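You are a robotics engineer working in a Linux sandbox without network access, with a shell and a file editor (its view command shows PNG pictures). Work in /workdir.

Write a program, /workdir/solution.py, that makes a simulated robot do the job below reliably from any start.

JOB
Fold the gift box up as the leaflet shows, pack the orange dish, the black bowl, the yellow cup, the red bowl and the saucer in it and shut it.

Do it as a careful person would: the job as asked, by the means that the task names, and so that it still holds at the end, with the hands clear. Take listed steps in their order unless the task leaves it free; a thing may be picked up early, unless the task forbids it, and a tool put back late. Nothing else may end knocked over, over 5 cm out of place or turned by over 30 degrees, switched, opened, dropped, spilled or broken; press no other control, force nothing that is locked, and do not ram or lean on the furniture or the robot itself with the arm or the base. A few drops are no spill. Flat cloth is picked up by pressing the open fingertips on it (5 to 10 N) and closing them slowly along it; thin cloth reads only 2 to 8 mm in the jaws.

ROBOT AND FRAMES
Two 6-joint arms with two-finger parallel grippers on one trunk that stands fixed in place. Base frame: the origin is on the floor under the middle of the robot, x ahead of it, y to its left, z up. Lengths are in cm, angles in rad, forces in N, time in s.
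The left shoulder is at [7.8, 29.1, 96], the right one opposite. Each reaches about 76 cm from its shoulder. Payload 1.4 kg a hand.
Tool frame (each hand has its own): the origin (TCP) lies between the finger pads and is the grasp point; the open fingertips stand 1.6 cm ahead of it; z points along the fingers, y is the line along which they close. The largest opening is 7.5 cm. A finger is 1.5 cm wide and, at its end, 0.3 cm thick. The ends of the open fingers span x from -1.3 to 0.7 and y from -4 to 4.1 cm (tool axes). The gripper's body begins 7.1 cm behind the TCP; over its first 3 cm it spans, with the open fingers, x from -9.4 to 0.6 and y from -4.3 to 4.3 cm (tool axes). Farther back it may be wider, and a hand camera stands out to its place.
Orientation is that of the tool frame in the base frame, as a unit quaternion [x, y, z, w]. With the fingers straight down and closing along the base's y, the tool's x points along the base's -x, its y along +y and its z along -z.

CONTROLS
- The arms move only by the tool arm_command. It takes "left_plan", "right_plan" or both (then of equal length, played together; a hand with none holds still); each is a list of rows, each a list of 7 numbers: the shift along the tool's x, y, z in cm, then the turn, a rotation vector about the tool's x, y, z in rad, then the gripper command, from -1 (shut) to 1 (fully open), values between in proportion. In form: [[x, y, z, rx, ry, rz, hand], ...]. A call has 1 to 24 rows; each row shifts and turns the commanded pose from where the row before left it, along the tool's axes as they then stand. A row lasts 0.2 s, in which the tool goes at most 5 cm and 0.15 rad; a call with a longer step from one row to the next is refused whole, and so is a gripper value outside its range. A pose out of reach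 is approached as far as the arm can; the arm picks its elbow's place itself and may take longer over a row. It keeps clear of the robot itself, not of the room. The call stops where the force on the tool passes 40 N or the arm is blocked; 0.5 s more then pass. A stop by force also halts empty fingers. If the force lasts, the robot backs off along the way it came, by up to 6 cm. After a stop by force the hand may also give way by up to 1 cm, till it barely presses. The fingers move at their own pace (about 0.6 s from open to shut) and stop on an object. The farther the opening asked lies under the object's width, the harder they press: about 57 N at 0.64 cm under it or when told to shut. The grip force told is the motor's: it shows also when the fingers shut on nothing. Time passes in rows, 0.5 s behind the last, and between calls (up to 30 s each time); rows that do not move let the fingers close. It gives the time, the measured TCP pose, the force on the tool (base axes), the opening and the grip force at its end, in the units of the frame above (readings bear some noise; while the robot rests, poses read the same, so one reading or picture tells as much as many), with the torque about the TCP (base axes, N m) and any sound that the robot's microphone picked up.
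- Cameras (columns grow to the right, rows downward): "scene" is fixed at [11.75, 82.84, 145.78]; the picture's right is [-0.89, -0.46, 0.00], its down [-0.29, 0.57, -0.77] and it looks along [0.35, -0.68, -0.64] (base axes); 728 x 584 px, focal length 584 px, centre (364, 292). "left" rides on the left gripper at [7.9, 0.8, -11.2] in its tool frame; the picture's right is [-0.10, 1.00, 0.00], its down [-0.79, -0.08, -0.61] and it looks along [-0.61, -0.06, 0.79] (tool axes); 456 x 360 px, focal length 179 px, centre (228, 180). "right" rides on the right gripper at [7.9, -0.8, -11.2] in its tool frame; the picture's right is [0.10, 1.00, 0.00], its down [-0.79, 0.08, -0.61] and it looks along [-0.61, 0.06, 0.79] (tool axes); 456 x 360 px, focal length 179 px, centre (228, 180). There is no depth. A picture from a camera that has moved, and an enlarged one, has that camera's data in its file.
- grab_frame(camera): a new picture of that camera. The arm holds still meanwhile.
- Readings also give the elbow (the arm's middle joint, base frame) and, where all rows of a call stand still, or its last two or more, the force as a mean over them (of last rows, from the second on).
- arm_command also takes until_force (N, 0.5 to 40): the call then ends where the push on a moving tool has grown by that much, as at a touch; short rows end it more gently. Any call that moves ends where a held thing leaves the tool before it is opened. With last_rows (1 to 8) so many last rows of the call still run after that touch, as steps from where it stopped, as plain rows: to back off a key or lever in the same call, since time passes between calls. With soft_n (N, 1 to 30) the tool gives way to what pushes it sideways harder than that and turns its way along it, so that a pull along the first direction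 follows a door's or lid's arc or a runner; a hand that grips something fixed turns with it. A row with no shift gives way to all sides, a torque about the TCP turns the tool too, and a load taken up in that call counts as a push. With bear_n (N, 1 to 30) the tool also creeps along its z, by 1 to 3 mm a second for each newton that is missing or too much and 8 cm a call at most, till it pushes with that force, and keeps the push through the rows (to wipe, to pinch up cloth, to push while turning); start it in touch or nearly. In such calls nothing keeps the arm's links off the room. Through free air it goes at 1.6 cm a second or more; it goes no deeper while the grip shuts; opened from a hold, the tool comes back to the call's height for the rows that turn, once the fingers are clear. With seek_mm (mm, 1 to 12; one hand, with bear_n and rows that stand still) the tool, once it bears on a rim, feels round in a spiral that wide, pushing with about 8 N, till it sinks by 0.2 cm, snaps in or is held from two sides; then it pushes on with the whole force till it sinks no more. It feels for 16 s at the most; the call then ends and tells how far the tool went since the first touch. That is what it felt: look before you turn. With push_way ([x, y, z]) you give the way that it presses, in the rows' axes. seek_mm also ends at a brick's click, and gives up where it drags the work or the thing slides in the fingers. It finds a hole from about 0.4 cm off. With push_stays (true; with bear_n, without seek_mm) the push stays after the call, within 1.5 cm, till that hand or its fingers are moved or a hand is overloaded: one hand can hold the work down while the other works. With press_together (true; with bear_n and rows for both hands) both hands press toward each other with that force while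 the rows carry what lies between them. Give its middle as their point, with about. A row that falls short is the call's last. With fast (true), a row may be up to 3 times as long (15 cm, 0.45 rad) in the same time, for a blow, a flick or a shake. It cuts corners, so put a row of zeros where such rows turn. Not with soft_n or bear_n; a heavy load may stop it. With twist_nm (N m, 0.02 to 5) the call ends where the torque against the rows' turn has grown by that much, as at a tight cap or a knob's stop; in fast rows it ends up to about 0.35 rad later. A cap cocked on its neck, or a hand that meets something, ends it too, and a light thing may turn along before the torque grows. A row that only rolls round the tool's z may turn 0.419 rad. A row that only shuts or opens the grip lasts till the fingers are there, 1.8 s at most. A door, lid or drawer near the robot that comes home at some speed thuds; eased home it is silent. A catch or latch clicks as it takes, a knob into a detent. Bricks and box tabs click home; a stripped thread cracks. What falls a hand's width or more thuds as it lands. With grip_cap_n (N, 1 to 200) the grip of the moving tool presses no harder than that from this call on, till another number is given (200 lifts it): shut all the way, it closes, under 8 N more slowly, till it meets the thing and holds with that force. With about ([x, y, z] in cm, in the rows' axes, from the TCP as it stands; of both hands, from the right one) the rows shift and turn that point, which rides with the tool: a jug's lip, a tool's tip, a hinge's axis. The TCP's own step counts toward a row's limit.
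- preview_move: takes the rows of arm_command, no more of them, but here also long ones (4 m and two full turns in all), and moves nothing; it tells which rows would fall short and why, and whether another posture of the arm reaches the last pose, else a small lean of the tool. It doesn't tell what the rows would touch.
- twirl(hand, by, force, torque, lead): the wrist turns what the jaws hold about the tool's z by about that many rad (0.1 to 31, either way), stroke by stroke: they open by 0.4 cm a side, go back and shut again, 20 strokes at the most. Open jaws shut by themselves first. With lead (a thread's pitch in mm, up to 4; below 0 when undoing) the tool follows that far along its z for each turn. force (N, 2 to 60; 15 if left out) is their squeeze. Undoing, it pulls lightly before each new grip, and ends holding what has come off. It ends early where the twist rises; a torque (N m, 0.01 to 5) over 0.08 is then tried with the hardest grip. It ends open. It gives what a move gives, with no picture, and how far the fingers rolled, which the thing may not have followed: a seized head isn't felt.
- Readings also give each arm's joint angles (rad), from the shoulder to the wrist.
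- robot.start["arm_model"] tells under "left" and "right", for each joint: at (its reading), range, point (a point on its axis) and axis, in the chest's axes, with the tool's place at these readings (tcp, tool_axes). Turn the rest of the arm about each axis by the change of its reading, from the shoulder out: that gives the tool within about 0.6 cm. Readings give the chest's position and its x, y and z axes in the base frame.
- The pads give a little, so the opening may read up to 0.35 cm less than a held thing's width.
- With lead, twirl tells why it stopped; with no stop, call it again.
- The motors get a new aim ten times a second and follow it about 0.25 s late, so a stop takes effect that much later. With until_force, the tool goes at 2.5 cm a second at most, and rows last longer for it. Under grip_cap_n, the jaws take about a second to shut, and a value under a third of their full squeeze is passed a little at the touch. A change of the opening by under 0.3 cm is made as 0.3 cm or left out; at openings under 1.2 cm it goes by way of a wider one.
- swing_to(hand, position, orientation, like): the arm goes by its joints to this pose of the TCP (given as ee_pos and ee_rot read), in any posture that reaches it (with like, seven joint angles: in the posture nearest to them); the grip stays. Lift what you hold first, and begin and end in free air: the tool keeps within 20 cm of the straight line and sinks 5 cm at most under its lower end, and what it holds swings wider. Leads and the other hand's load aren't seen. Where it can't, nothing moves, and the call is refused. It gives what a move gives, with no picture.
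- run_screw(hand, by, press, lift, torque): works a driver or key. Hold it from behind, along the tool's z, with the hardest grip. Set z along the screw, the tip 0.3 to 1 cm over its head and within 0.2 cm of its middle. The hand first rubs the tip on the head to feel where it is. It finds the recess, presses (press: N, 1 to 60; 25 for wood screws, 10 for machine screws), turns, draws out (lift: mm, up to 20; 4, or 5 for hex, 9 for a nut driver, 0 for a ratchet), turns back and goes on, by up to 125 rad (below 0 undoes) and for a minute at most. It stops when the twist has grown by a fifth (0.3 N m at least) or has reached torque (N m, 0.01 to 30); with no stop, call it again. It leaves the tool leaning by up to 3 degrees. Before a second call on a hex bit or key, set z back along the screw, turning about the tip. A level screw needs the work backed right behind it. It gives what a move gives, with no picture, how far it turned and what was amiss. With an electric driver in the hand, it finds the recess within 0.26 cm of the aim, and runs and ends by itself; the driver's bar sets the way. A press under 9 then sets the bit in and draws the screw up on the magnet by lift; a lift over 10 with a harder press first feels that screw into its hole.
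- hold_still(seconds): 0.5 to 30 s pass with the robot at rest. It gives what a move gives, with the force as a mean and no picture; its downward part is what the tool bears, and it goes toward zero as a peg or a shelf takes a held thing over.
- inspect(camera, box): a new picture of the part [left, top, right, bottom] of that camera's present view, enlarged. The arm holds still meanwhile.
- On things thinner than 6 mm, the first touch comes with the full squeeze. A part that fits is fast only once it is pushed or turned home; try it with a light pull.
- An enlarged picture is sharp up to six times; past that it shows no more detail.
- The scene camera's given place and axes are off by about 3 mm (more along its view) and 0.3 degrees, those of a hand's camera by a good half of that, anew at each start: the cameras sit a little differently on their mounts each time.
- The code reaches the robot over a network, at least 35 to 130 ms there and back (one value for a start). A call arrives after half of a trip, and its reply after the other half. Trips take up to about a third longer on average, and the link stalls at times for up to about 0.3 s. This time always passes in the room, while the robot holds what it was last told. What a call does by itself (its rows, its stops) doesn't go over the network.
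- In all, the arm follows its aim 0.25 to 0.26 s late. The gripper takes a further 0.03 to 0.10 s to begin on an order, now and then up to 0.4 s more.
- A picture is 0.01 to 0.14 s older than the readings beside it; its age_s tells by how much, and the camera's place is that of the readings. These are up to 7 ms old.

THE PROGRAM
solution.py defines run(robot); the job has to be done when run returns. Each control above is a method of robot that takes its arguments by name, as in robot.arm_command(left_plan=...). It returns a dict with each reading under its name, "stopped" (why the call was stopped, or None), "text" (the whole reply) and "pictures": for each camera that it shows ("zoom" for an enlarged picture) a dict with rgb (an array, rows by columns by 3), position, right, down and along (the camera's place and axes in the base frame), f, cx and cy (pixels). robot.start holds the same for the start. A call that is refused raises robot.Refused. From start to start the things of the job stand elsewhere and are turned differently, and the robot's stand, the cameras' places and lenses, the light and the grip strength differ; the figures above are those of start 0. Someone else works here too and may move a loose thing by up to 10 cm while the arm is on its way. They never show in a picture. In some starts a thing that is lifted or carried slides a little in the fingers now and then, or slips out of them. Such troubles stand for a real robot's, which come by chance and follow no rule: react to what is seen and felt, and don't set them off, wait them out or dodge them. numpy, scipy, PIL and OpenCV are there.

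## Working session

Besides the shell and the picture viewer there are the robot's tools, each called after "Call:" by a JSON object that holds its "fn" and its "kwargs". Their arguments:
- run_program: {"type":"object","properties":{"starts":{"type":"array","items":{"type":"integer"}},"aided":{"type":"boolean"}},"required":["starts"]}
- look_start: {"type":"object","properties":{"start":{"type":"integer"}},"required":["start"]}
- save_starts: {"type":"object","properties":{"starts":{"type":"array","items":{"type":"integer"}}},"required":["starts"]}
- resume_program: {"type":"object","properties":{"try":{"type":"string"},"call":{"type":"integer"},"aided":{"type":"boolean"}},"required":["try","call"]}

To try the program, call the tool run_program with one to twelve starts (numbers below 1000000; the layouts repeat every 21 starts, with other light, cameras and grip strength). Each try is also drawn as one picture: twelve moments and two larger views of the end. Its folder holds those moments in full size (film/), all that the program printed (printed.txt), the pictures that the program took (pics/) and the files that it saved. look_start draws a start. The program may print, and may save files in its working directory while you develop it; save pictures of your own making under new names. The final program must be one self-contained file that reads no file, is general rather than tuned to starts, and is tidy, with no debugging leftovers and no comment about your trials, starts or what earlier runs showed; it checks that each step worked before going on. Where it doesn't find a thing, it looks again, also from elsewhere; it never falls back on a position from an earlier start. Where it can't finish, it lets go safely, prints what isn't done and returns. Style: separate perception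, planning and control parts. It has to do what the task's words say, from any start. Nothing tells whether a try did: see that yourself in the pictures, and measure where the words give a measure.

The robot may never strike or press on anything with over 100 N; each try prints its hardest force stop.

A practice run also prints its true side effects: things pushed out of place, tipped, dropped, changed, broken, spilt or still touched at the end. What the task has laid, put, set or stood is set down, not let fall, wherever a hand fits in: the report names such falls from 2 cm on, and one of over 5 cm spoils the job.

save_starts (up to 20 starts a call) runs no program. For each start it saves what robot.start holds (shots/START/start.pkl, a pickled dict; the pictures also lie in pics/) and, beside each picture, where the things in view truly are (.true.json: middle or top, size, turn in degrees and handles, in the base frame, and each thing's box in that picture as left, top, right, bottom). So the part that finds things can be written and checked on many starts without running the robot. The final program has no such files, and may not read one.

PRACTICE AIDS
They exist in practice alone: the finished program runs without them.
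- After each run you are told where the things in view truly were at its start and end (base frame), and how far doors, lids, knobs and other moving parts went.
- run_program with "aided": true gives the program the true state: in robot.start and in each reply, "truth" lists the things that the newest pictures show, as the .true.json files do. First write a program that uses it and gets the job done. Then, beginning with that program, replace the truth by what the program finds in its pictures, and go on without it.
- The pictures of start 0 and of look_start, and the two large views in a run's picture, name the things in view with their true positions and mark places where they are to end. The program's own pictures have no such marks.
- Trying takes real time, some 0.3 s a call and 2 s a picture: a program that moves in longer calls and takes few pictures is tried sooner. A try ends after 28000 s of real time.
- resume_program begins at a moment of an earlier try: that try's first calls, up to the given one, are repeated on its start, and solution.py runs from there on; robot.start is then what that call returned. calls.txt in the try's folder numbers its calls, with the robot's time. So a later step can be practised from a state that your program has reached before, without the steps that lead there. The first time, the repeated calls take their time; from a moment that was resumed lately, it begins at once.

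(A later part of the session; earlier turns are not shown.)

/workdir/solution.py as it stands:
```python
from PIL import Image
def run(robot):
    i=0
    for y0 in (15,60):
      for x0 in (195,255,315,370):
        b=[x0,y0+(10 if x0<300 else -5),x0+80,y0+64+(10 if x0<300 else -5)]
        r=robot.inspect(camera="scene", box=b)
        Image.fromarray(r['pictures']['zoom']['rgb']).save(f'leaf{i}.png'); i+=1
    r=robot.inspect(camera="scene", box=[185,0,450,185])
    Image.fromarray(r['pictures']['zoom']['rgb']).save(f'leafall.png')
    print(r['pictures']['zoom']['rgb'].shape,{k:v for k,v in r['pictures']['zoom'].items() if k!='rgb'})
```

Call:
{"fn": "look_start", "kwargs": {"start": 4}}

```text
t: 0.0
left_ee_pos: [34.52, 50.31, 95.33]
left_ee_rot: [-0.001, 1.0, 0.01, 0.007]
left_wrist_force: [-0.4, 0.0, 0.3]
left_moment: [-0.01, 0.01, 0.01]
left_opening: 7.51
left_grasp_force: 0.1
left_joint angles: [-0.55, 0.428, 0.0, 1.407, 1.285, 1.581, -0.546]
left_elbow: [17.09, 36.79, 119.99]
right_ee_pos: [31.01, -54.71, 95.32]
right_ee_rot: [0.002, 1.0, -0.011, 0.001]
right_wrist_force: [0.7, 0.4, 0.0]
right_moment: [-0.03, -0.02, -0.02]
right_opening: 7.51
right_grasp_force: 0.0
right_joint angles: [-0.691, 0.422, 0.0, 1.417, 1.286, 1.587, -0.689]
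right_elbow: [15.88, -38.2, 120.12]
chest position: [0.01, 0.01, 96.02]
chest axes: [[1.0, -0.0002, 0.0], [0.0002, 1.0, 0.0], [0.0, 0.0, 1.0]]
pictures: runs/005_start4/pics/000_scene.png, runs/005_start4/pics/000_right.png, runs/005_start4/pics/000_left.png
```

```bash
mkdir -p /workdir/dev && cd /workdir && cat > dev/base0.py <<'E'
import math, time, json, pickle
import numpy as np
import cv2
from PIL import Image
from scipy.spatial.transform import Rotation as Rot
np.set_printoptions(precision=2, suppress=True, linewidth=200)
LOG=open('log.txt','w')
def log(*a):
    print(*a,file=LOG,flush=True)
def meas(r,h):
    return np.array(r[h+'_ee_pos']), Rot.from_quat(r[h+'_ee_rot']).as_matrix()
def rows_to(p0,R0,p1,R1,g,step=4.0,astep=0.13,n=None):
    rv=Rot.from_matrix(R0.T@R1).as_rotvec()
    if n is None: n=max(1,int(math.ceil(max(np.linalg.norm(p1-p0)/step,np.linalg.norm(rv)/astep))))
    rows=[];R=R0.copy()
    for i in range(n):
        rows.append([*(R.T@(p1-p0)/n),*(rv/n),g]); R=R@Rot.from_rotvec(rv/n).as_matrix()
    return [[float(v) for v in r] for r in rows]
DOWN=np.diag([-1.,1,-1])
E
cat dev/base0.py > solution.py; cat >> solution.py <<'E'
def run(robot):
    r=robot.start
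    log(list(r.keys()))
    h='left'
    p,R=meas(r,h)
    def show(tag,r):
        log(tag,r['t'],r['stopped'],r[h+'_ee_pos'],Rot.from_matrix(DOWN.T@meas(r,h)[1]).as_rotvec(degrees=True),r[h+'_wrist_force'],r[h+'_joint angles'],list(r.get('pictures',{}).keys()))
    show('start',r)
    t0=time.time()
    r=robot.arm_command(left_plan=[[0,0,0,0,0,0,1]]); show('zero',r); log(r['text']); log(list(r.keys()))
    for i in range(3):
        r=robot.arm_command(left_plan=[[0,0,0,0,0,0,1]]); show('zero',r)
    for i in range(5):
        r=robot.arm_command(left_plan=[[0,0,0.2,0,0,0,1]]); show('z+.2',r)
    for i in range(5):
        r=robot.arm_command(left_plan=[[0,0,-0.2,0,0,0,1]]); show('z-.2',r)
    for i in range(4):
        r=robot.arm_command(left_plan=[[0,-2,0,0,0,0,1]]); show('y-2',r)
    for i in range(4):
        r=robot.arm_command(left_plan=[[0,2,0,0,0,0,1]]); show('y+2',r)
    for i in range(3):
        r=robot.arm_command(left_plan=[[-3,0,0,0,0,0,1]]); show('x-3',r)
    r=robot.hold_still(seconds=2); show('hold',r)
    for i in range(3):
        r=robot.arm_command(left_plan=[[3,0,0,0,0,0,1]]); show('x+3',r)
    log('wall',time.time()-t0)
    r=robot.preview_move(left_plan=[[-60,0,0,0,0,0,1]]); log(r['text']); log(list(r.keys()))
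    r=robot.grab_frame(camera='scene'); log(r['text']); log(list(r.keys()))
    for i,b in enumerate(([160,150,400,342],[340,170,580,362],[160,220,400,412],[340,230,580,422])):
        r=robot.inspect(camera='scene',box=b)
    pickle.dump(r,open('last.pkl','wb'))
E
```

```text
(no output)
```

Call:
{"fn": "run_program", "kwargs": {"starts": [4], "aided": true}}

```text
start 4: the program ran to its end; ended at 27 s after 35 calls; force stops 0; side effects: none; picture: runs/006_start4/film.png
truly, at the start (base frame, cm): gift box middle [44.7, -2.4, 74.1], turned -14.0 degrees; orange dish middle [52.4, -34.6, 74.9], turned -89.0 degrees; gift box inside top [44.8, -2.3, 74.3], turned -14.0 degrees; black bowl middle [60.9, -31.2, 75.0], turned 56.0 degrees; yellow cup middle [39.5, -29.2, 75.1], turned -43.0 degrees; red bowl middle [43.8, 39.5, 75.0], turned -51.0 degrees; saucer middle [34.6, 34.2, 74.8], turned -95.0 degrees; gift box lid flap middle [52.5, 28.8, 74.1], turned to 0.0 degrees (shut 90.0, open 0.0); gift box left lid wing middle [40.7, 21.5, 74.1], turned to 0.0 degrees (shut 90.0, open 0.0); gift box lid middle [50.0, 18.8, 74.1], turned to 0.0 degrees (shut 90.0, open 0.0); gift box inner wall middle [40.6, -18.9, 74.1], turned to -0.0 degrees (shut 90.0, open 0.0); gift box left back ear middle [37.0, 11.0, 74.1], turned to 0.0 degrees (shut 90.0, open 0.0)
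truly, at the end (base frame, cm): gift box middle [44.7, -2.4, 74.1], turned -14.0 degrees; orange dish middle [52.4, -34.6, 74.9], turned -89.0 degrees; gift box inside top [44.8, -2.3, 74.3], turned -14.0 degrees; black bowl middle [60.9, -31.2, 75.0], turned 56.0 degrees; yellow cup middle [39.5, -29.2, 75.1], turned -43.0 degrees; red bowl middle [43.8, 39.5, 75.0], turned -51.0 degrees; saucer middle [34.6, 34.2, 74.8], turned -95.0 degrees; gift box lid flap middle [52.5, 28.8, 74.1], turned to 0.0 degrees (shut 90.0, open 0.0); gift box left lid wing middle [40.7, 21.5, 74.1], turned to 0.0 degrees (shut 90.0, open 0.0); gift box lid middle [50.0, 18.8, 74.1], turned to 0.0 degrees (shut 90.0, open 0.0); gift box inner wall middle [40.6, -18.9, 74.1], turned to -0.0 degrees (shut 90.0, open 0.0); gift box left back ear middle [37.0, 11.0, 74.1], turned to 0.0 degrees (shut 90.0, open 0.0)
truly, parts that move: gift box lid flap turns from 90 (shut) to 0 (open) degrees: 0 at the start, 0 to 0 on the way, 0 at the end; gift box left lid wing turns from 90 (shut) to 0 (open) degrees: 0 at the start, 0 to 0 on the way, 0 at the end; gift box lid turns from 90 (shut) to 0 (open) degrees: 0 at the start, 0 to 0 on the way, 0 at the end; gift box inner wall turns from 90 (shut) to 0 (open) degrees: -0 at the start, -0 to -0 on the way, -0 at the end; gift box left back ear turns from 90 (shut) to 0 (open) degrees: 0 at the start, 0 to 0 on the way, 0 at the end; gift box right lid wing turns from 90 (shut) to 0 (open) degrees: 0 at the start, 0 to 0 on the way, 0 at the end; gift box back wall turns from 90 (shut) to 0 (open) degrees: -0 at the start, -0 to -0 on the way, -0 at the end
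```

```bash
cd /workdir; d=$(ls -d runs/* | tail -1); cat $d/log.txt | cut -c1-260; ls $d/pics | head -30
```

```text
['stopped', 'text', 't', 'left_ee_pos', 'left_ee_rot', 'left_wrist_force', 'left_moment', 'left_opening', 'left_grasp_force', 'left_joint angles', 'left_elbow', 'right_ee_pos', 'right_ee_rot', 'right_wrist_force', 'right_moment', 'right_opening', 'right_grasp_
start 0.0 None [34.52, 50.31, 95.33] [-1.15 -0.8  -0.11] [-0.4, 0.0, 0.3] [-0.55, 0.428, 0.0, 1.407, 1.285, 1.581, -0.546] ['scene', 'right', 'left']
zero 0.8 None [34.53, 50.31, 95.33] [-1.15 -0.8  -0.11] [-0.9, 0.1, 0.3] [-0.548, 0.428, 0.0, 1.407, 1.285, 1.581, -0.546] []
t: 0.8
left_ee_pos: [34.53, 50.31, 95.33]
left_ee_rot: [-0.001, 1.0, 0.01, 0.007]
left_wrist_force: [-0.9, 0.1, 0.3]
left_mean force: [-0.22, -0.29, -0.12]
left_moment: [-0.01, -0.02, -0.02]
left_opening: 7.51
left_grasp_force: 0.1
left_joint angles: [-0.548, 0.428, 0.0, 1.407, 1.285, 1.581, -0.546]
left_elbow: [16.99, 36.7, 120.0]
right_ee_pos: [31.03, -54.71, 95.32]
right_ee_rot: [0.002, 1.0, -0.012, 0.001]
right_wrist_force: [-0.2, 0.3, 1.0]
right_mean force: [0.25, 0.33, -0.15]
right_moment: [-0.02, 0.01, -0.01]
right_opening: 7.51
right_grasp_force: 0.1
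right_joint angles: [-0.691, 0.422, 0.0, 1.417, 1.285, 1.588, -0.689]
right_elbow: [15.88, -38.2, 120.12]
left joints allow a turn about the tool's z of: [1.396, -2.618]
chest position: [0.01, 0.01, 96.02]
chest axes: [[1.0, 0.0, 0.0], [0.0, 1.0, 0.0], [0.0, 0.0, 1.0]]
['stopped', 'text', 't', 'left_ee_pos', 'left_ee_rot', 'left_wrist_force', 'left_mean force', 'left_moment', 'left_opening', 'left_grasp_force', 'left_joint angles', 'left_elbow', 'right_ee_pos', 'right_ee_rot', 'right_wrist_force', 'right_mean force', 'right_
zero 1.7 None [34.53, 50.31, 95.33] [-1.15 -0.8  -0.11] [0.3, 1.0, -0.9] [-0.548, 0.428, 0.0, 1.407, 1.285, 1.581, -0.546] []
zero 2.5 None [34.53, 50.31, 95.33] [-1.15 -0.8  -0.11] [0.5, 0.6, 0.1] [-0.548, 0.428, 0.0, 1.407, 1.285, 1.581, -0.546] []
zero 3.3 None [34.53, 50.31, 95.33] [-1.15 -0.8  -0.11] [-0.2, -0.6, -0.5] [-0.548, 0.428, 0.0, 1.407, 1.285, 1.581, -0.546] []
z+.2 4.1 None [34.55, 50.32, 95.32] [-1.26 -0.8  -0.11] [0.7, 0.4, 2.0] [-0.548, 0.428, 0.0, 1.407, 1.283, 1.581, -0.546] []
z+.2 5.0 None [34.41, 50.26, 95.1] [-1.03 -0.46 -0.11] [2.1, 1.7, 1.2] [-0.548, 0.428, 0.0, 1.417, 1.279, 1.581, -0.546] []
z+.2 5.8 None [34.44, 50.28, 94.91] [-1.15 -0.57 -0.11] [1.7, 1.7, 1.9] [-0.548, 0.428, 0.0, 1.424, 1.271, 1.581, -0.546] []
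z+.2 6.6 None [34.35, 50.23, 94.66] [-0.92 -0.34 -0.11] [2.1, 0.3, 0.8] [-0.548, 0.428, 0.0, 1.435, 1.264, 1.581, -0.546] []
z+.2 7.4 None [34.44, 50.23, 94.59] [-1.03 -0.57  0.  ] [2.1, 1.9, 1.5] [-0.548, 0.428, 0.0, 1.438, 1.258, 1.581, -0.546] []
z-.2 8.2 None [34.43, 50.21, 94.6] [-1.03 -0.46  0.  ] [-0.3, 1.0, 1.0] [-0.548, 0.428, 0.0, 1.438, 1.258, 1.581, -0.546] []
z-.2 9.0 None [34.39, 50.23, 94.61] [-1.03 -0.46 -0.11] [-1.4, -1.7, -0.8] [-0.548, 0.428, 0.0, 1.436, 1.26, 1.581, -0.546] []
z-.2 9.8 None [34.37, 50.21, 94.62] [-0.92 -0.46 -0.11] [-3.6, -1.6, -1.9] [-0.548, 0.428, 0.0, 1.436, 1.262, 1.581, -0.546] []
z-.2 10.7 None [34.58, 50.32, 94.92] [-1.26 -0.92 -0.11] [-3.5, -2.1, -2.8] [-0.548, 0.428, 0.0, 1.424, 1.265, 1.581, -0.546] []
z-.2 11.5 None [34.52, 50.27, 95.01] [-1.15 -0.69 -0.11] [-1.5, -2.1, -2.2] [-0.548, 0.428, 0.0, 1.421, 1.272, 1.581, -0.546] []
y-2 12.5 None [34.65, 48.67, 95.06] [-0.92 -0.46 -0.11] [5.2, 2.9, 2.2] [-0.51, 0.405, 0.0, 1.452, 1.271, 1.581, -0.51] []
y-2 13.3 None [34.53, 46.57, 95.09] [-0.57  0.    0.  ] [8.2, 4.9, 1.9] [-0.463, 0.372, 0.0, 1.497, 1.269, 1.58, -0.463] []
y-2 14.2 None [34.4, 44.49, 95.07] [-0.46  0.23  0.  ] [5.1, 3.2, 0.7] [-0.412, 0.335, 0.0, 1.548, 1.257, 1.58, -0.41] []
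y-2 14.9 None [34.35, 42.56, 94.98] [-0.34  0.23  0.  ] [4.3, 3.0, 0.8] [-0.363, 0.305, 0.0, 1.592, 1.244, 1.58, -0.363] []
y+2 15.8 None [34.39, 44.28, 95.35] [-0.92 -0.8  -0.11] [-5.1, -2.9, -1.3] [-0.407, 0.314, 0.0, 1.564, 1.244, 1.58, -0.407] []
y+2 16.6 None [34.35, 46.29, 95.29] [-1.15 -1.03 -0.23] [-3.4, -2.7, -2.5] [-0.457, 0.34, 0.0, 1.529, 1.248, 1.58, -0.456] []
y+2 17.4 None [34.48, 48.28, 95.34] [-1.37 -1.37 -0.23] [-7.0, -5.3, -3.3] [-0.504, 0.374, 0.0, 1.482, 1.253, 1.58, -0.501] []
y+2 18.2 None [34.46, 50.31, 95.33] [-1.6  -1.49 -0.23] [-2.6, -3.3, -1.0] [-0.55, 0.412, 0.0, 1.429, 1.265, 1.581, -0.546] []
x-3 19.1 None [37.26, 50.53, 95.57] [-1.37 -1.37 -0.11] [-9.7, -4.9, -4.3] [-0.518, 0.52, 0.0, 1.258, 1.328, 1.581, -0.517] []
x-3 20.0 None [40.31, 50.45, 95.44] [-1.37 -1.49  0.  ] [-8.6, -4.6, -4.6] [-0.482, 0.644, 0.0, 1.07, 1.393, 1.581, -0.482] []
x-3 20.8 None [43.41, 50.3, 95.87] [-1.37 -1.72  0.  ] [-11.5, -5.2, -5.4] [-0.449, 0.805, 0.0, 0.78, 1.52, 1.58, -0.449] []
hold 23.4 None [43.49, 50.34, 95.89] [-1.49 -1.83  0.  ] [-7.6, -1.9, -2.7] [-0.449, 0.805, 0.0, 0.778, 1.518, 1.58, -0.449] []
x+3 24.2 None [40.5, 49.97, 94.87] [-0.34  0.23  0.  ] [11.5, 3.3, 3.1] [-0.471, 0.682, 0.0, 1.031, 1.428, 1.58, -0.471] []
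x+3 25.1 None [37.45, 50.09, 95.03] [-0.46  0.34 -0.23] [9.4, 5.2, 3.7] [-0.506, 0.553, 0.0, 1.234, 1.354, 1.581, -0.503] []
x+3 25.9 None [34.51, 49.92, 95.19] [-0.57  0.23 -0.23] [5.3, 3.3, 0.9] [-0.541, 0.438, 0.0, 1.401, 1.299, 1.581, -0.538] []
wall 32.100173473358154
left hand would fall short: row 1 (row 1: joint 4 at its end (1 is at the shoulder); short by 50.9 cm and 0.0 rad; no clear posture reaches the last pose from here)
['stopped', 'text', 'left hand would fall short', 'truth', 'pictures']
taken
['stopped', 'text', 'taken', 'truth', 'pictures']
000_left.json
000_left.png
000_right.json
000_right.png
000_scene.json
000_scene.png
035_scene.json
035_scene.png
036_zoom.json
036_zoom.png
037_zoom.json
037_zoom.png
038_zoom.json
038_zoom.png
039_zoom.json
039_zoom.png
```

```bash
cd /workdir; cat > dev/util.py <<'E'
import json,glob,os,numpy as np,cv2
from PIL import Image
np.set_printoptions(precision=2, suppress=True, linewidth=200)
def last(): return sorted(glob.glob('/workdir/runs/*'))[-1]
def run(n): return glob.glob(f'/workdir/runs/{n:03d}_*')[0]
def load(path):
    c=json.load(open(path[:-4]+'.json'))
    c={k:(np.array(v) if isinstance(v,list) else v) for k,v in c.items()}
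    c['rgb']=np.array(Image.open(path).convert('RGB'))
    return c
def proj(c,P):
    d=np.asarray(P,float)-c['position']
    z=d@c['along']
    return np.stack([c['cx']+c['f']*(d@c['right'])/z,c['cy']+c['f']*(d@c['down'])/z],-1)
def sheet(ims,cols,out,scale=1.0):
    ims=[Image.open(i).convert('RGB') if isinstance(i,str) else (Image.fromarray(i) if isinstance(i,np.ndarray) else i) for i in ims]
    w=int(max(i.width for i in ims)*scale);h=int(max(i.height for i in ims)*scale)
    W=Image.new('RGB',(w*cols,h*((len(ims)+cols-1)//cols)))
    for k,im in enumerate(ims):
        s=min(w/im.width,h/im.height)
        W.paste(im.resize((int(im.width*s),int(im.height*s)),Image.LANCZOS),((k%cols)*w,(k//cols)*h))
    W.save(out)
E
cat > tmp/rect.py <<'E'
import sys; sys.path.insert(0,'/workdir/dev')
from util import *
S=32
a=np.arctan2(28.8+2.4,52.5-44.7)-np.pi/2
ys,xs=np.meshgrid(np.arange(36,-22,-1/S),np.arange(15,-15,-1/S))
P=np.stack([44.7+np.cos(a)*xs-np.sin(a)*ys,-2.4+np.sin(a)*xs+np.cos(a)*ys,74.3+0*xs],-1)
acc=np.zeros(xs.shape+(3,));n=np.zeros(xs.shape)
for i in range(36,40):
    c=load(f'/workdir/runs/006_start4/pics/{i:03d}_zoom.png')
    uv=proj(c,P).astype(np.float32)-0.5
    im=cv2.remap(c['rgb'],uv[...,0],uv[...,1],cv2.INTER_CUBIC)
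    m=(uv[...,0]>1)&(uv[...,0]<726)&(uv[...,1]>1)&(uv[...,1]<582)
    acc+=im*m[...,None];n+=m
im=(acc/np.maximum(n,1)[...,None]).astype(np.uint8)
for y in range(35,-22,-5):
    cv2.putText(im,str(y),(int((36-y)*S)-8,14),0,0.5,(255,255,255),1); cv2.line(im,(int((36-y)*S),16),(int((36-y)*S),30),(255,255,255),1)
for x in range(-10,15,5):
    cv2.putText(im,str(x),(2,int((15-x)*S)),0,0.5,(255,255,255),1); cv2.line(im,(20,int((15-x)*S)),(40,int((15-x)*S)),(255,255,255),1)
Image.fromarray(im).save('/workdir/tmp/rect.png')
E
python3 tmp/rect.py
```

```text
(no output)
```

View /workdir/tmp/rect.png

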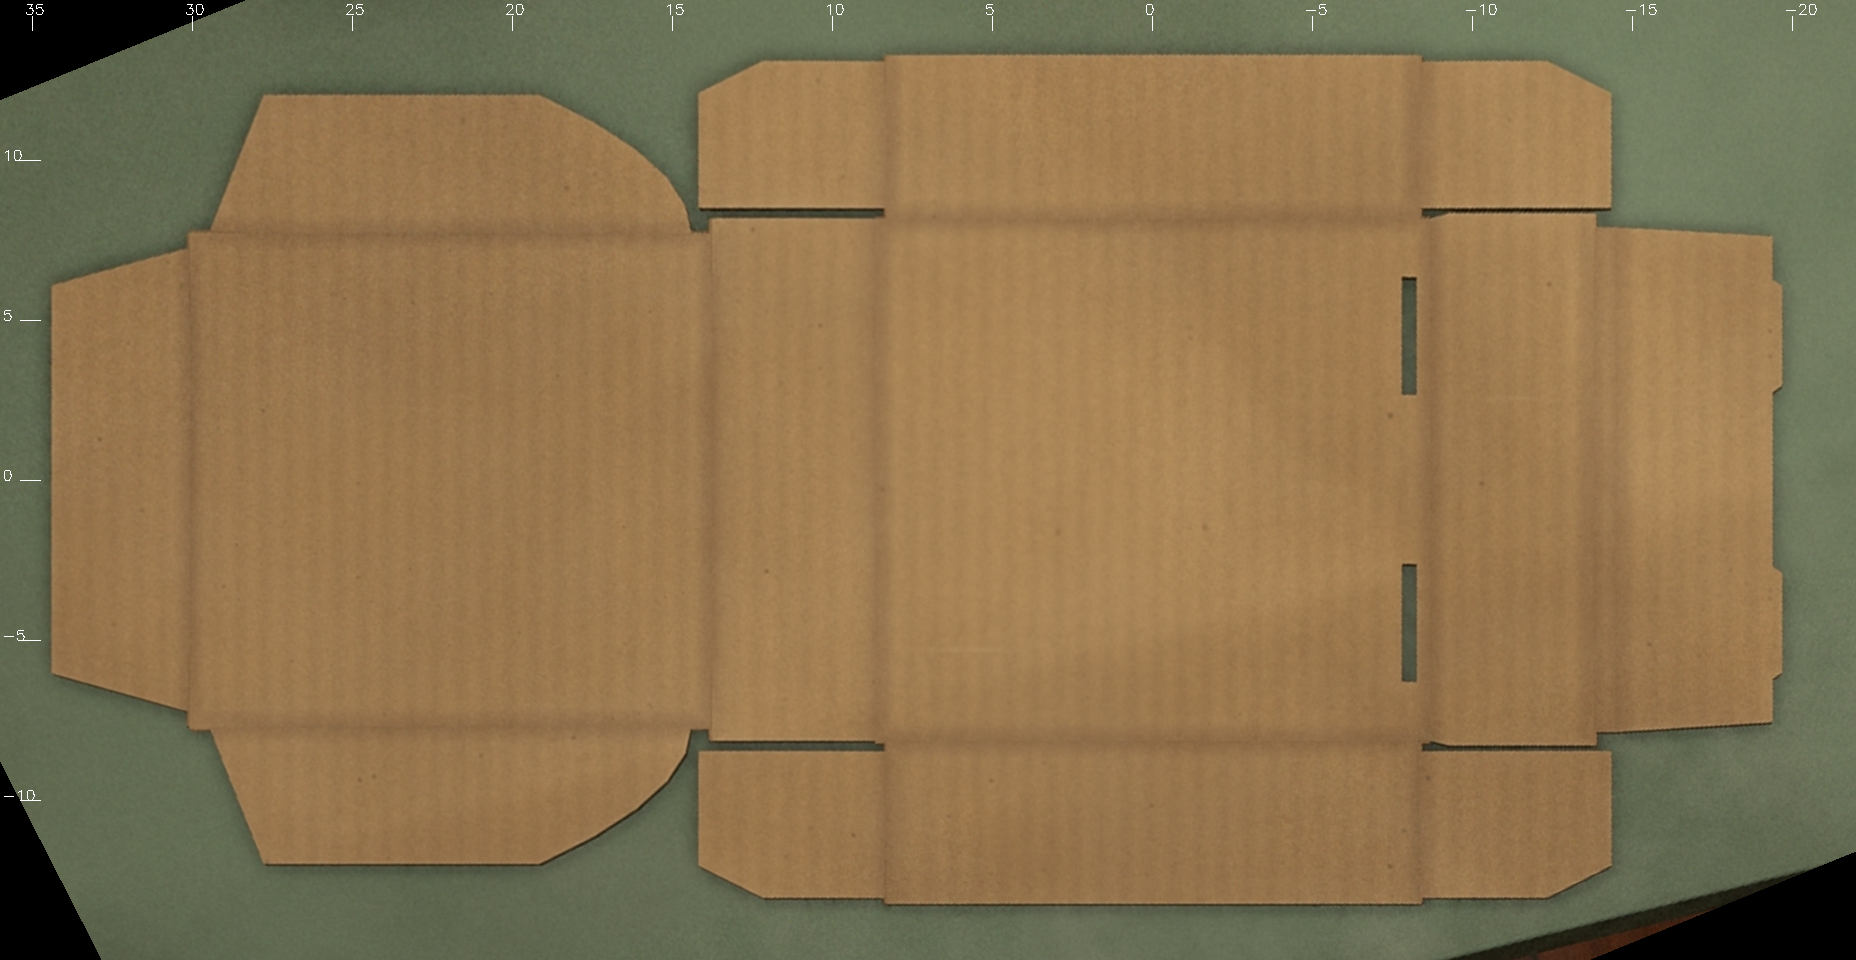

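```bash
cd /workdir; cat > tmp/kin0.py <<'E'
import pickle,numpy as np
from scipy.spatial.transform import Rotation as Rot
np.set_printoptions(precision=3, suppress=True, linewidth=200)
for s in (0,4,9):
  d=pickle.load(open(f'/workdir/shots/{s}/start.pkl','rb'))
  for h in('left','right'):
    m=d['arm_model'][h]
    q0=np.array(m['at']); q=np.array([0,0,0,np.pi/2,0,np.pi/2,0])
    pts=np.array(m['point']+[m['tcp']]); ax=np.array(m['axis']); T=np.array(m['tool_axes'])
    for j in range(7):
        if j==2: continue
        R=Rot.from_rotvec(ax[j]*(q[j]-q0[j])).as_matrix()
        pts[j+1:]=(pts[j+1:]-pts[j])@R.T+pts[j]; ax[j+1:]=ax[j+1:]@R.T; T=T@R.T
    print(s,h);print(pts[[0,1,3,4,5,6,7]].round(2).tolist());
    if s==0: print(ax.round(2).tolist(),T.round(3).tolist())
E
python3 tmp/kin0.py
```

```text
0 left
[[6.0, 30.0, -4.09], [8.0, 30.0, 0.0], [8.0, 30.0, 26.4], [32.5, 30.0, 32.4], [39.9, 29.99, 36.35], [43.43, 30.0, 32.4], [56.53, 30.0, 28.0]]
[[0.0, 0.0, -1.0], [0.0, 1.0, 0.0], [0.0, 0.0, 0.0], [0.0, 1.0, -0.0], [0.0, 1.0, -0.0], [-0.0, 0.0, 1.0], [-1.0, 0.0, -0.0]] [[0.0, -0.0, -1.0], [0.0, 1.0, -0.0], [1.0, -0.0, 0.0]]
0 right
[[6.0, -30.0, -4.09], [8.0, -30.0, 0.0], [8.0, -29.99, 26.4], [32.5, -30.0, 32.4], [39.9, -30.0, 36.36], [43.43, -30.0, 32.4], [56.53, -30.0, 28.0]]
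[[0.0, 0.0, 1.0], [0.0, 1.0, 0.0], [0.0, 0.0, 0.0], [0.0, 1.0, 0.0], [0.0, 1.0, 0.0], [-0.0, 0.0, -1.0], [1.0, 0.0, -0.0]] [[-0.0, 0.0, -1.0], [-0.0, 1.0, 0.0], [1.0, 0.0, -0.0]]
4 left
[[6.0, 30.0, -4.09], [8.0, 29.99, 0.0], [8.01, 30.0, 26.4], [32.51, 30.0, 32.4], [39.9, 30.0, 36.34], [43.44, 30.0, 32.39], [56.53, 30.0, 27.99]]
4 right
[[6.0, -30.0, -4.09], [8.0, -30.0, 0.0], [7.99, -30.0, 26.4], [32.5, -30.0, 32.4], [39.9, -30.0, 36.35], [43.43, -30.0, 32.4], [56.53, -30.0, 28.0]]
9 left
[[6.0, 30.0, -4.09], [8.0, 30.0, 0.0], [8.0, 29.99, 26.4], [32.5, 30.0, 32.4], [39.9, 30.0, 36.35], [43.43, 30.0, 32.4], [56.53, 30.0, 27.99]]
9 right
[[6.0, -30.0, -4.09], [8.0, -30.0, 0.0], [8.0, -30.0, 26.4], [32.5, -30.0, 32.39], [39.89, -30.0, 36.35], [43.42, -29.99, 32.4], [56.53, -30.0, 28.0]]
```

```bash
cd /workdir; cat > dev/kin.py <<'E'
DOWN=np.diag([-1.,1,-1])
SIDE={'left':1.0,'right':-1.0}
QLO=np.array([-2.583,-1.536,0.035,-1.536,0.035,-2.059]); QHI=np.array([3.019,2.059,3.054,1.536,3.107,2.059])
def rx(a): return Rot.from_rotvec([a,0,0]).as_matrix()
def ry(a): return Rot.from_rotvec([0,a,0]).as_matrix()
def rz(a): return Rot.from_rotvec([0,0,a]).as_matrix()
def unit(v):
    v=np.asarray(v,float); return v/np.linalg.norm(v)
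FORE=math.hypot(24.5,6.0); FOREA=math.atan2(6.0,24.5)
def fk(h,q,full=False):
    s=SIDE[h]; R1=rz(-s*q[0]); sh=np.array([6,30*s,96.])+R1@[2,0,0]
    el=sh+R1@ry(q[1])@[0,0,26.4]
    R3=R1@ry(q[1]+q[2]-math.pi/2); wr=el+R3@[24.5,0,6.0]
    R4=R3@ry(q[3]); W=wr+R4@[7.4,0,0]
    R=R4@rz(s*(q[4]-math.pi/2))@rx(-s*q[5])@ry(math.pi/2)
    p=W+R@[4.4,0,16.63]
    return (p,R,[sh,el,wr,W]) if full else (p,R)
def ik(h,p,R):
    s=SIDE[h]; W=p-R@[4.4,0,16.63]; d=W-[6,30*s,96.]
    a=math.atan2(d[1],d[0]); R1=rz(a)
    M=R1.T@R@ry(-math.pi/2); z=M[:,0]
    pitch=math.atan2(-z[2],z[0]); 
    if pitch<-math.pi/2: pitch+=2*math.pi
    yaw=math.asin(max(-1,min(1,z[1])))
    N=(ry(pitch)@rz(yaw)).T@M; roll=math.atan2(N[2,1],N[1,1])
    r=math.hypot(d[0],d[1])-2-7.4*math.cos(pitch); zz=d[2]+7.4*math.sin(pitch)
    L=math.hypot(r,zz); c=(L*L-26.4**2-FORE**2)/(2*26.4*FORE)
    if c>1: return None
    b=math.acos(max(-1,c))
    q2=math.atan2(r,zz)-math.atan2(FORE*math.sin(b),26.4+FORE*math.cos(b))
    q3=b+FOREA
    return np.array([-s*a,q2,q3,pitch-(q2+q3-math.pi/2),math.pi/2+s*yaw,-s*roll])
def margin(h,p,R):
    q=ik(h,p,R)
    if q is None: return -1.0
    lo=QLO.copy(); lo[2]=FOREA+0.15
    return float(min((q-lo).min(),(QHI-q).min()))
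E
cat dev/base0.py dev/kin.py > tmp/t.py; cat >> tmp/t.py <<'E'
for s in (0,3,4):
  d=pickle.load(open(f'/workdir/shots/{s}/start.pkl','rb'))
  for h in('left','right'):
    q=np.array(d[h+'_joint angles'])[[0,1,3,4,5,6]]
    p,R=meas(d,h); P,Q=fk(h,q)
    print(P-p,Rot.from_matrix(R.T@Q).as_rotvec(degrees=True),ik(h,p,R)-q)
rng=np.random.default_rng(0);bad=0
for i in range(1000):
    q=rng.uniform([-1,0,.5,-1.4,.3,-2],[1,1.5,2,1.4,2.8,2]);h=['left','right'][i%2]
    r=ik(h,*fk(h,q)); bad+= r is None or abs(r-q).max()>1e-6
print(bad)
E
cd tmp; python3 t.py; cd ..
cat dev/base0.py dev/kin.py > solution.py; cat >> solution.py <<'E'
def run(robot):
    r=robot.start
    h='left'
    p,R=meas(r,h)
    cam=r['pictures']['scene']
    def proj(c,P):
        d=np.asarray(P,float)-c['position']; z=d@c['along']
        return np.array([c['cx']+c['f']*(d@c['right'])/z,c['cy']+c['f']*(d@c['down'])/z])
    P=np.array([45,5,106.]); v=unit(P-cam['position'])
    z=unit(np.cross(v,np.cross([0.7,-0.7,0],v)))
    y0=np.cross(z,v)
    R0=np.stack([v,y0,z],1)
    out=[]
    for roll,g in ((0,1),(0,-1),(math.pi/2,1),(-math.pi/2,1),(-math.pi/4,1),(-math.pi/2,-1)):
        R1=R0@rz(roll)
        log(roll,margin(h,P,R1),ik(h,P,R1))
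        rows=rows_to(p,R,P,R1,g,astep=0.14)
        for i in range(0,len(rows),24): r=robot.arm_command(left_plan=rows[i:i+24])
        r=robot.arm_command(left_plan=[[0,0,0,0,0,0,g]]*3)
        p,R=P,R1
        pm,Rm=meas(r,h)
        for c,w in ((pm+Rm@[-2,0,-9],190),(pm+Rm@[0,0,-3],62)):
            u=proj(cam,c)
            zr=robot.inspect(camera='scene',box=[int(u[0]-w),int(u[1]-w*.8),int(u[0]+w),int(u[1]+w*.8)])
            out.append((zr['pictures']['zoom'],pm,Rm,g))
        if roll==0:
            robot.inspect(camera='left',box=[0,0,456,360])
    pickle.dump(out,open('grip.pkl','wb'))
E
```

```text
[0.01 0.03 0.02] [ 0.02 -0.01 -0.05] [ 0.  0.  0. -0.  0.  0.]
[-0.03 -0.03  0.01] [ 0.04  0.09 -0.  ] [ 0. -0.  0. -0. -0.  0.]
[-0.    0.01  0.  ] [-0.07 -0.01  0.06] [-0.  0. -0.  0. -0.  0.]
[ 0.01  0.   -0.02] [-0.06  0.02 -0.  ] [ 0. -0. -0.  0.  0.  0.]
[-0.02  0.04  0.  ] [ 0.    0.05 -0.12] [ 0. -0.  0. -0. -0. -0.]
[0.03 0.02 0.02] [ 0.06 -0.03 -0.11] [-0.  0. -0.  0. -0.  0.]
14
```

Call:
{"fn": "run_program", "kwargs": {"starts": [4]}}

```text
start 4: the program ran to its end; ended at 26 s after 26 calls; force stops 0; side effects: none; picture: runs/007_start4/film.png
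truly, at the start (base frame, cm): gift box middle [44.7, -2.4, 74.1], turned -14.0 degrees; orange dish middle [52.4, -34.6, 74.9], turned -89.0 degrees; gift box inside top [44.8, -2.3, 74.3], turned -14.0 degrees; black bowl middle [60.9, -31.2, 75.0], turned 56.0 degrees; yellow cup middle [39.5, -29.2, 75.1], turned -43.0 degrees; red bowl middle [43.8, 39.5, 75.0], turned -51.0 degrees; saucer middle [34.6, 34.2, 74.8], turned -95.0 degrees; gift box lid flap middle [52.5, 28.8, 74.1], turned to 0.0 degrees (shut 90.0, open 0.0); gift box left lid wing middle [40.7, 21.5, 74.1], turned to 0.0 degrees (shut 90.0, open 0.0); gift box lid middle [50.0, 18.8, 74.1], turned to 0.0 degrees (shut 90.0, open 0.0); gift box inner wall middle [40.6, -18.9, 74.1], turned to -0.0 degrees (shut 90.0, open 0.0); gift box left back ear middle [37.0, 11.0, 74.1], turned to 0.0 degrees (shut 90.0, open 0.0)
truly, at the end (base frame, cm): gift box middle [44.7, -2.4, 74.1], turned -14.0 degrees; orange dish middle [52.4, -34.6, 74.9], turned -89.0 degrees; gift box inside top [44.8, -2.3, 74.3], turned -14.0 degrees; black bowl middle [60.9, -31.2, 75.0], turned 56.0 degrees; yellow cup middle [39.5, -29.2, 75.1], turned -43.0 degrees; red bowl middle [43.8, 39.5, 75.0], turned -51.0 degrees; saucer middle [34.6, 34.2, 74.8], turned -95.0 degrees; gift box back wall middle [47.4, 8.5, 74.1], turned to -0.0 degrees (shut 90.0, open 0.0); gift box left back ear middle [37.0, 11.0, 74.1], turned to 0.0 degrees (shut 90.0, open 0.0); gift box left side middle [34.3, 0.2, 74.1], turned to -0.0 degrees (shut 90.0, open 0.0); gift box right back ear middle [57.8, 5.8, 74.1], turned to 0.0 degrees (shut 90.0, open 0.0); gift box right side middle [55.1, -5.0, 74.1], turned to -0.0 degrees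 (shut 90.0, open 0.0); gift box lid middle [50.0, 18.8, 74.1], turned to 0.0 degrees (shut 90.0, open 0.0); gift box left lid wing middle [40.7, 21.5, 74.1], turned to 0.0 degrees (shut 90.0, open 0.0); gift box right lid wing middle [59.5, 16.8, 74.1], turned to 0.0 degrees (shut 90.0, open 0.0); gift box front wall middle [42.0, -13.3, 74.1], turned to -0.0 degrees (shut 90.0, open 0.0)
truly, parts that move: gift box lid flap turns from 90 (shut) to 0 (open) degrees: 0 at the start, 0 to 0 on the way, 0 at the end; gift box left lid wing turns from 90 (shut) to 0 (open) degrees: 0 at the start, 0 to 0 on the way, 0 at the end; gift box lid turns from 90 (shut) to 0 (open) degrees: 0 at the start, 0 to 0 on the way, 0 at the end; gift box inner wall turns from 90 (shut) to 0 (open) degrees: -0 at the start, -0 to -0 on the way, -0 at the end; gift box left back ear turns from 90 (shut) to 0 (open) degrees: 0 at the start, 0 to 0 on the way, 0 at the end; gift box back wall turns from 90 (shut) to 0 (open) degrees: -0 at the start, -0 to -0 on the way, -0 at the end; gift box right back ear turns from 90 (shut) to 0 (open) degrees: 0 at the start, 0 to 0 on the way, 0 at the end; gift box left side turns from 90 (shut) to 0 (open) degrees: -0 at the start, -0 to -0 on the way, -0 at the end
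```

```bash
cd /workdir; cat > tmp/g.py <<'E'
import sys; sys.path.insert(0,'/workdir/dev')
from util import *
import pickle
o=pickle.load(open(run(7)+'/grip.pkl','rb'))
sheet([o[i][0]['rgb'] for i in (0,2,4,6,8,10)],3,'/workdir/tmp/a.png',0.9)
sheet([o[i+1][0]['rgb'] for i in (0,2,4,6,8,10)],3,'/workdir/tmp/b.png',0.9)
E
python3 tmp/g.py; cat runs/007*/log.txt
```

```text
0 0.23329325132057122 [ 0.45  0.12  2.5  -1.3   1.14 -0.29]
0 0.23329325132057122 [ 0.45  0.12  2.5  -1.3   1.14 -0.29]
1.5707963267948966 -0.03610766464297166 [ 0.54  0.35  2.54 -1.57  1.23 -1.89]
-1.5707963267948966 0.13012954881714367 [ 0.29  0.31  2.39 -1.41  1.    1.32]
-0.7853981633974483 0.22876421511849276 [ 0.35  0.17  2.43 -1.31  1.05  0.52]
-1.5707963267948966 0.13012954881714367 [ 0.29  0.31  2.39 -1.41  1.    1.32]
```

View /workdir/tmp/a.png

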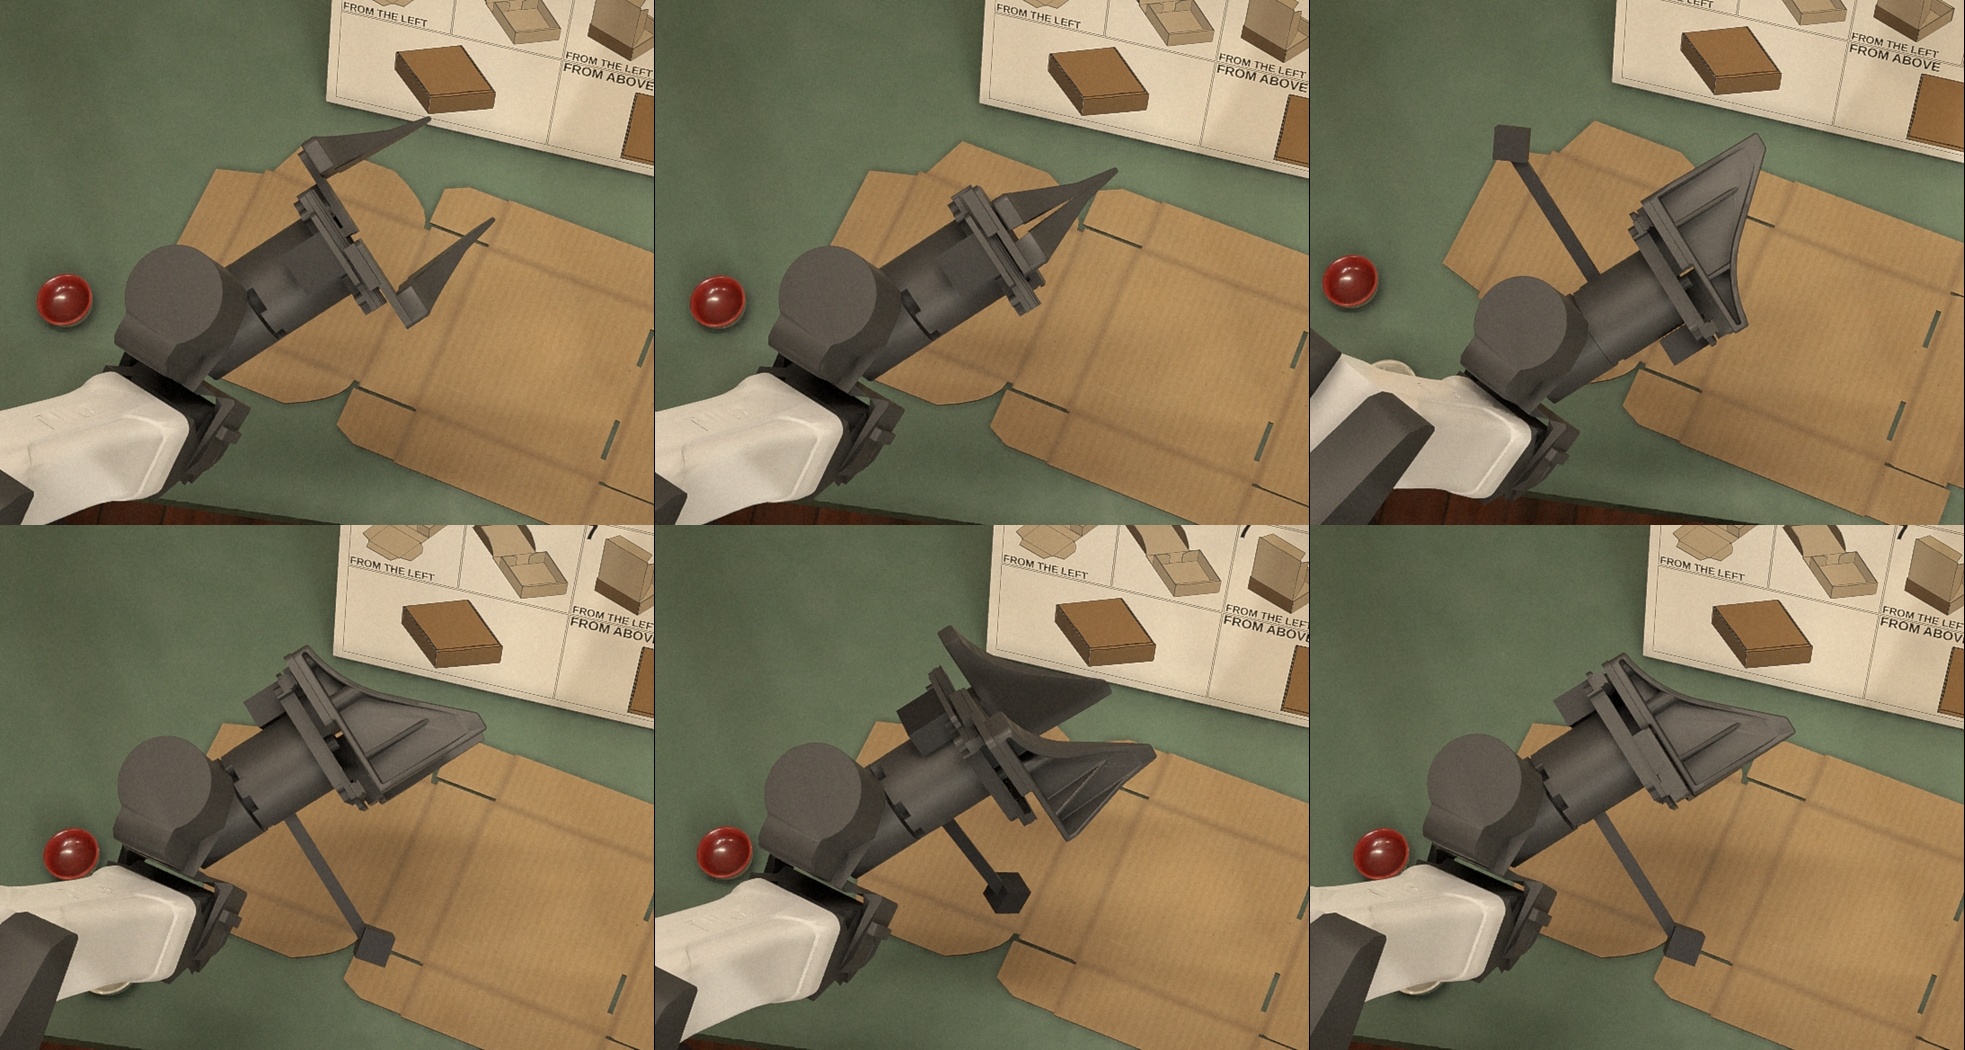

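View /workdir/tmp/b.png

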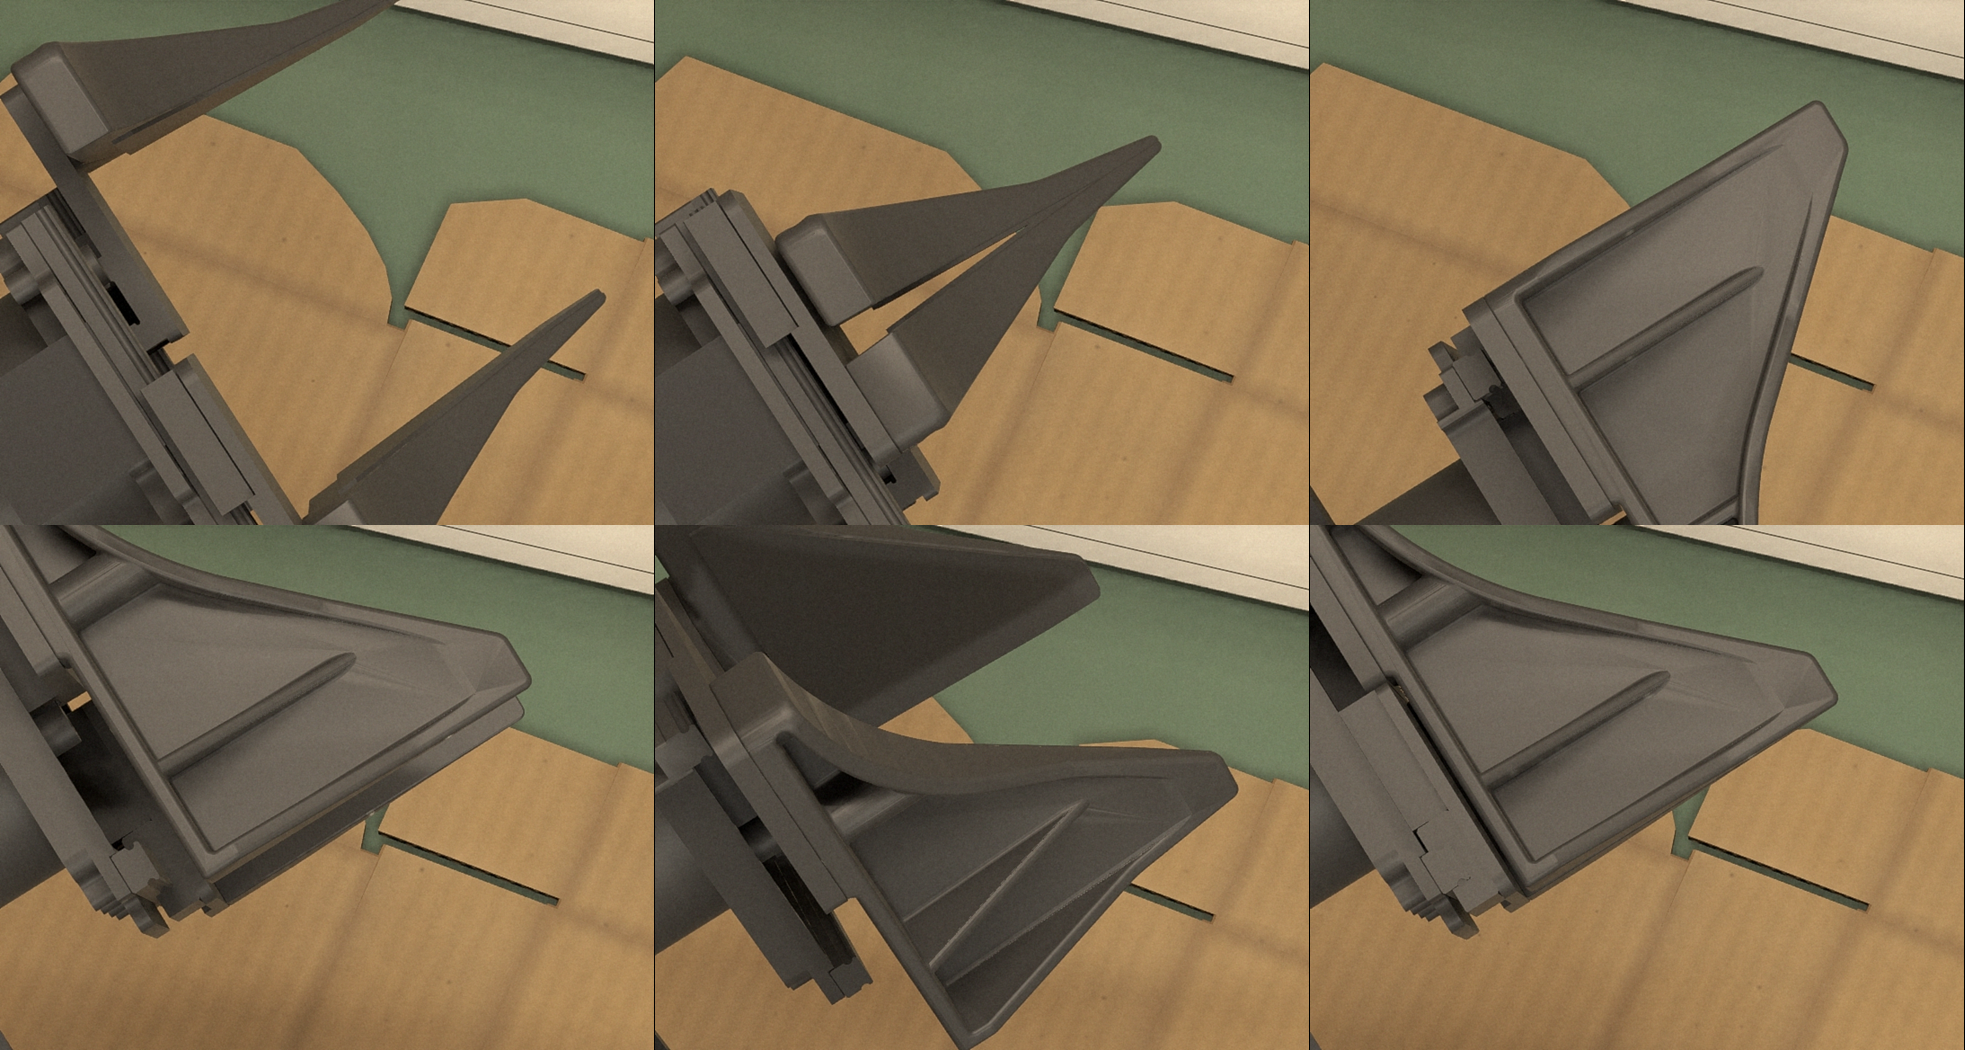

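```bash
cd /workdir; cat > tmp/g.py <<'E'
import sys; sys.path.insert(0,'/workdir/dev')
from util import *
import pickle
o=pickle.load(open(run(7)+'/grip.pkl','rb'))
S=26
ims=[]
for i,ax,off in ((10,0,0),(2,1,0),(0,1,0)):
    c,p,R,g=o[i]
    zs,us=np.meshgrid(np.arange(-22,4,1/S),np.arange(11,-13,-1/S))
    P=p+zs[...,None]*R[:,2]+us[...,None]*R[:,ax]
    uv=proj(c,P).astype(np.float32)-.5
    im=cv2.remap(c['rgb'],uv[...,0],uv[...,1],cv2.INTER_CUBIC)
    im=np.clip(im*1.5,0,255).astype(np.uint8)
    for z in range(-22,4,2):
        for u in range(-12,11,2):
            cv2.circle(im,(int((z+22)*S),int((11-u)*S)),1 if (z,u)!=(0,0) else 3,(0,255,255),-1)
        cv2.putText(im,str(z),(int((z+22)*S)-8,12),0,.4,(0,255,255))
    for u in range(-12,11,2): cv2.putText(im,str(u),(2,int((11-u)*S)+4),0,.4,(0,255,255))
    ims.append(im)
sheet(ims,3,'/workdir/tmp/a.png')
E
python3 tmp/g.py
```

```text
(no output)
```

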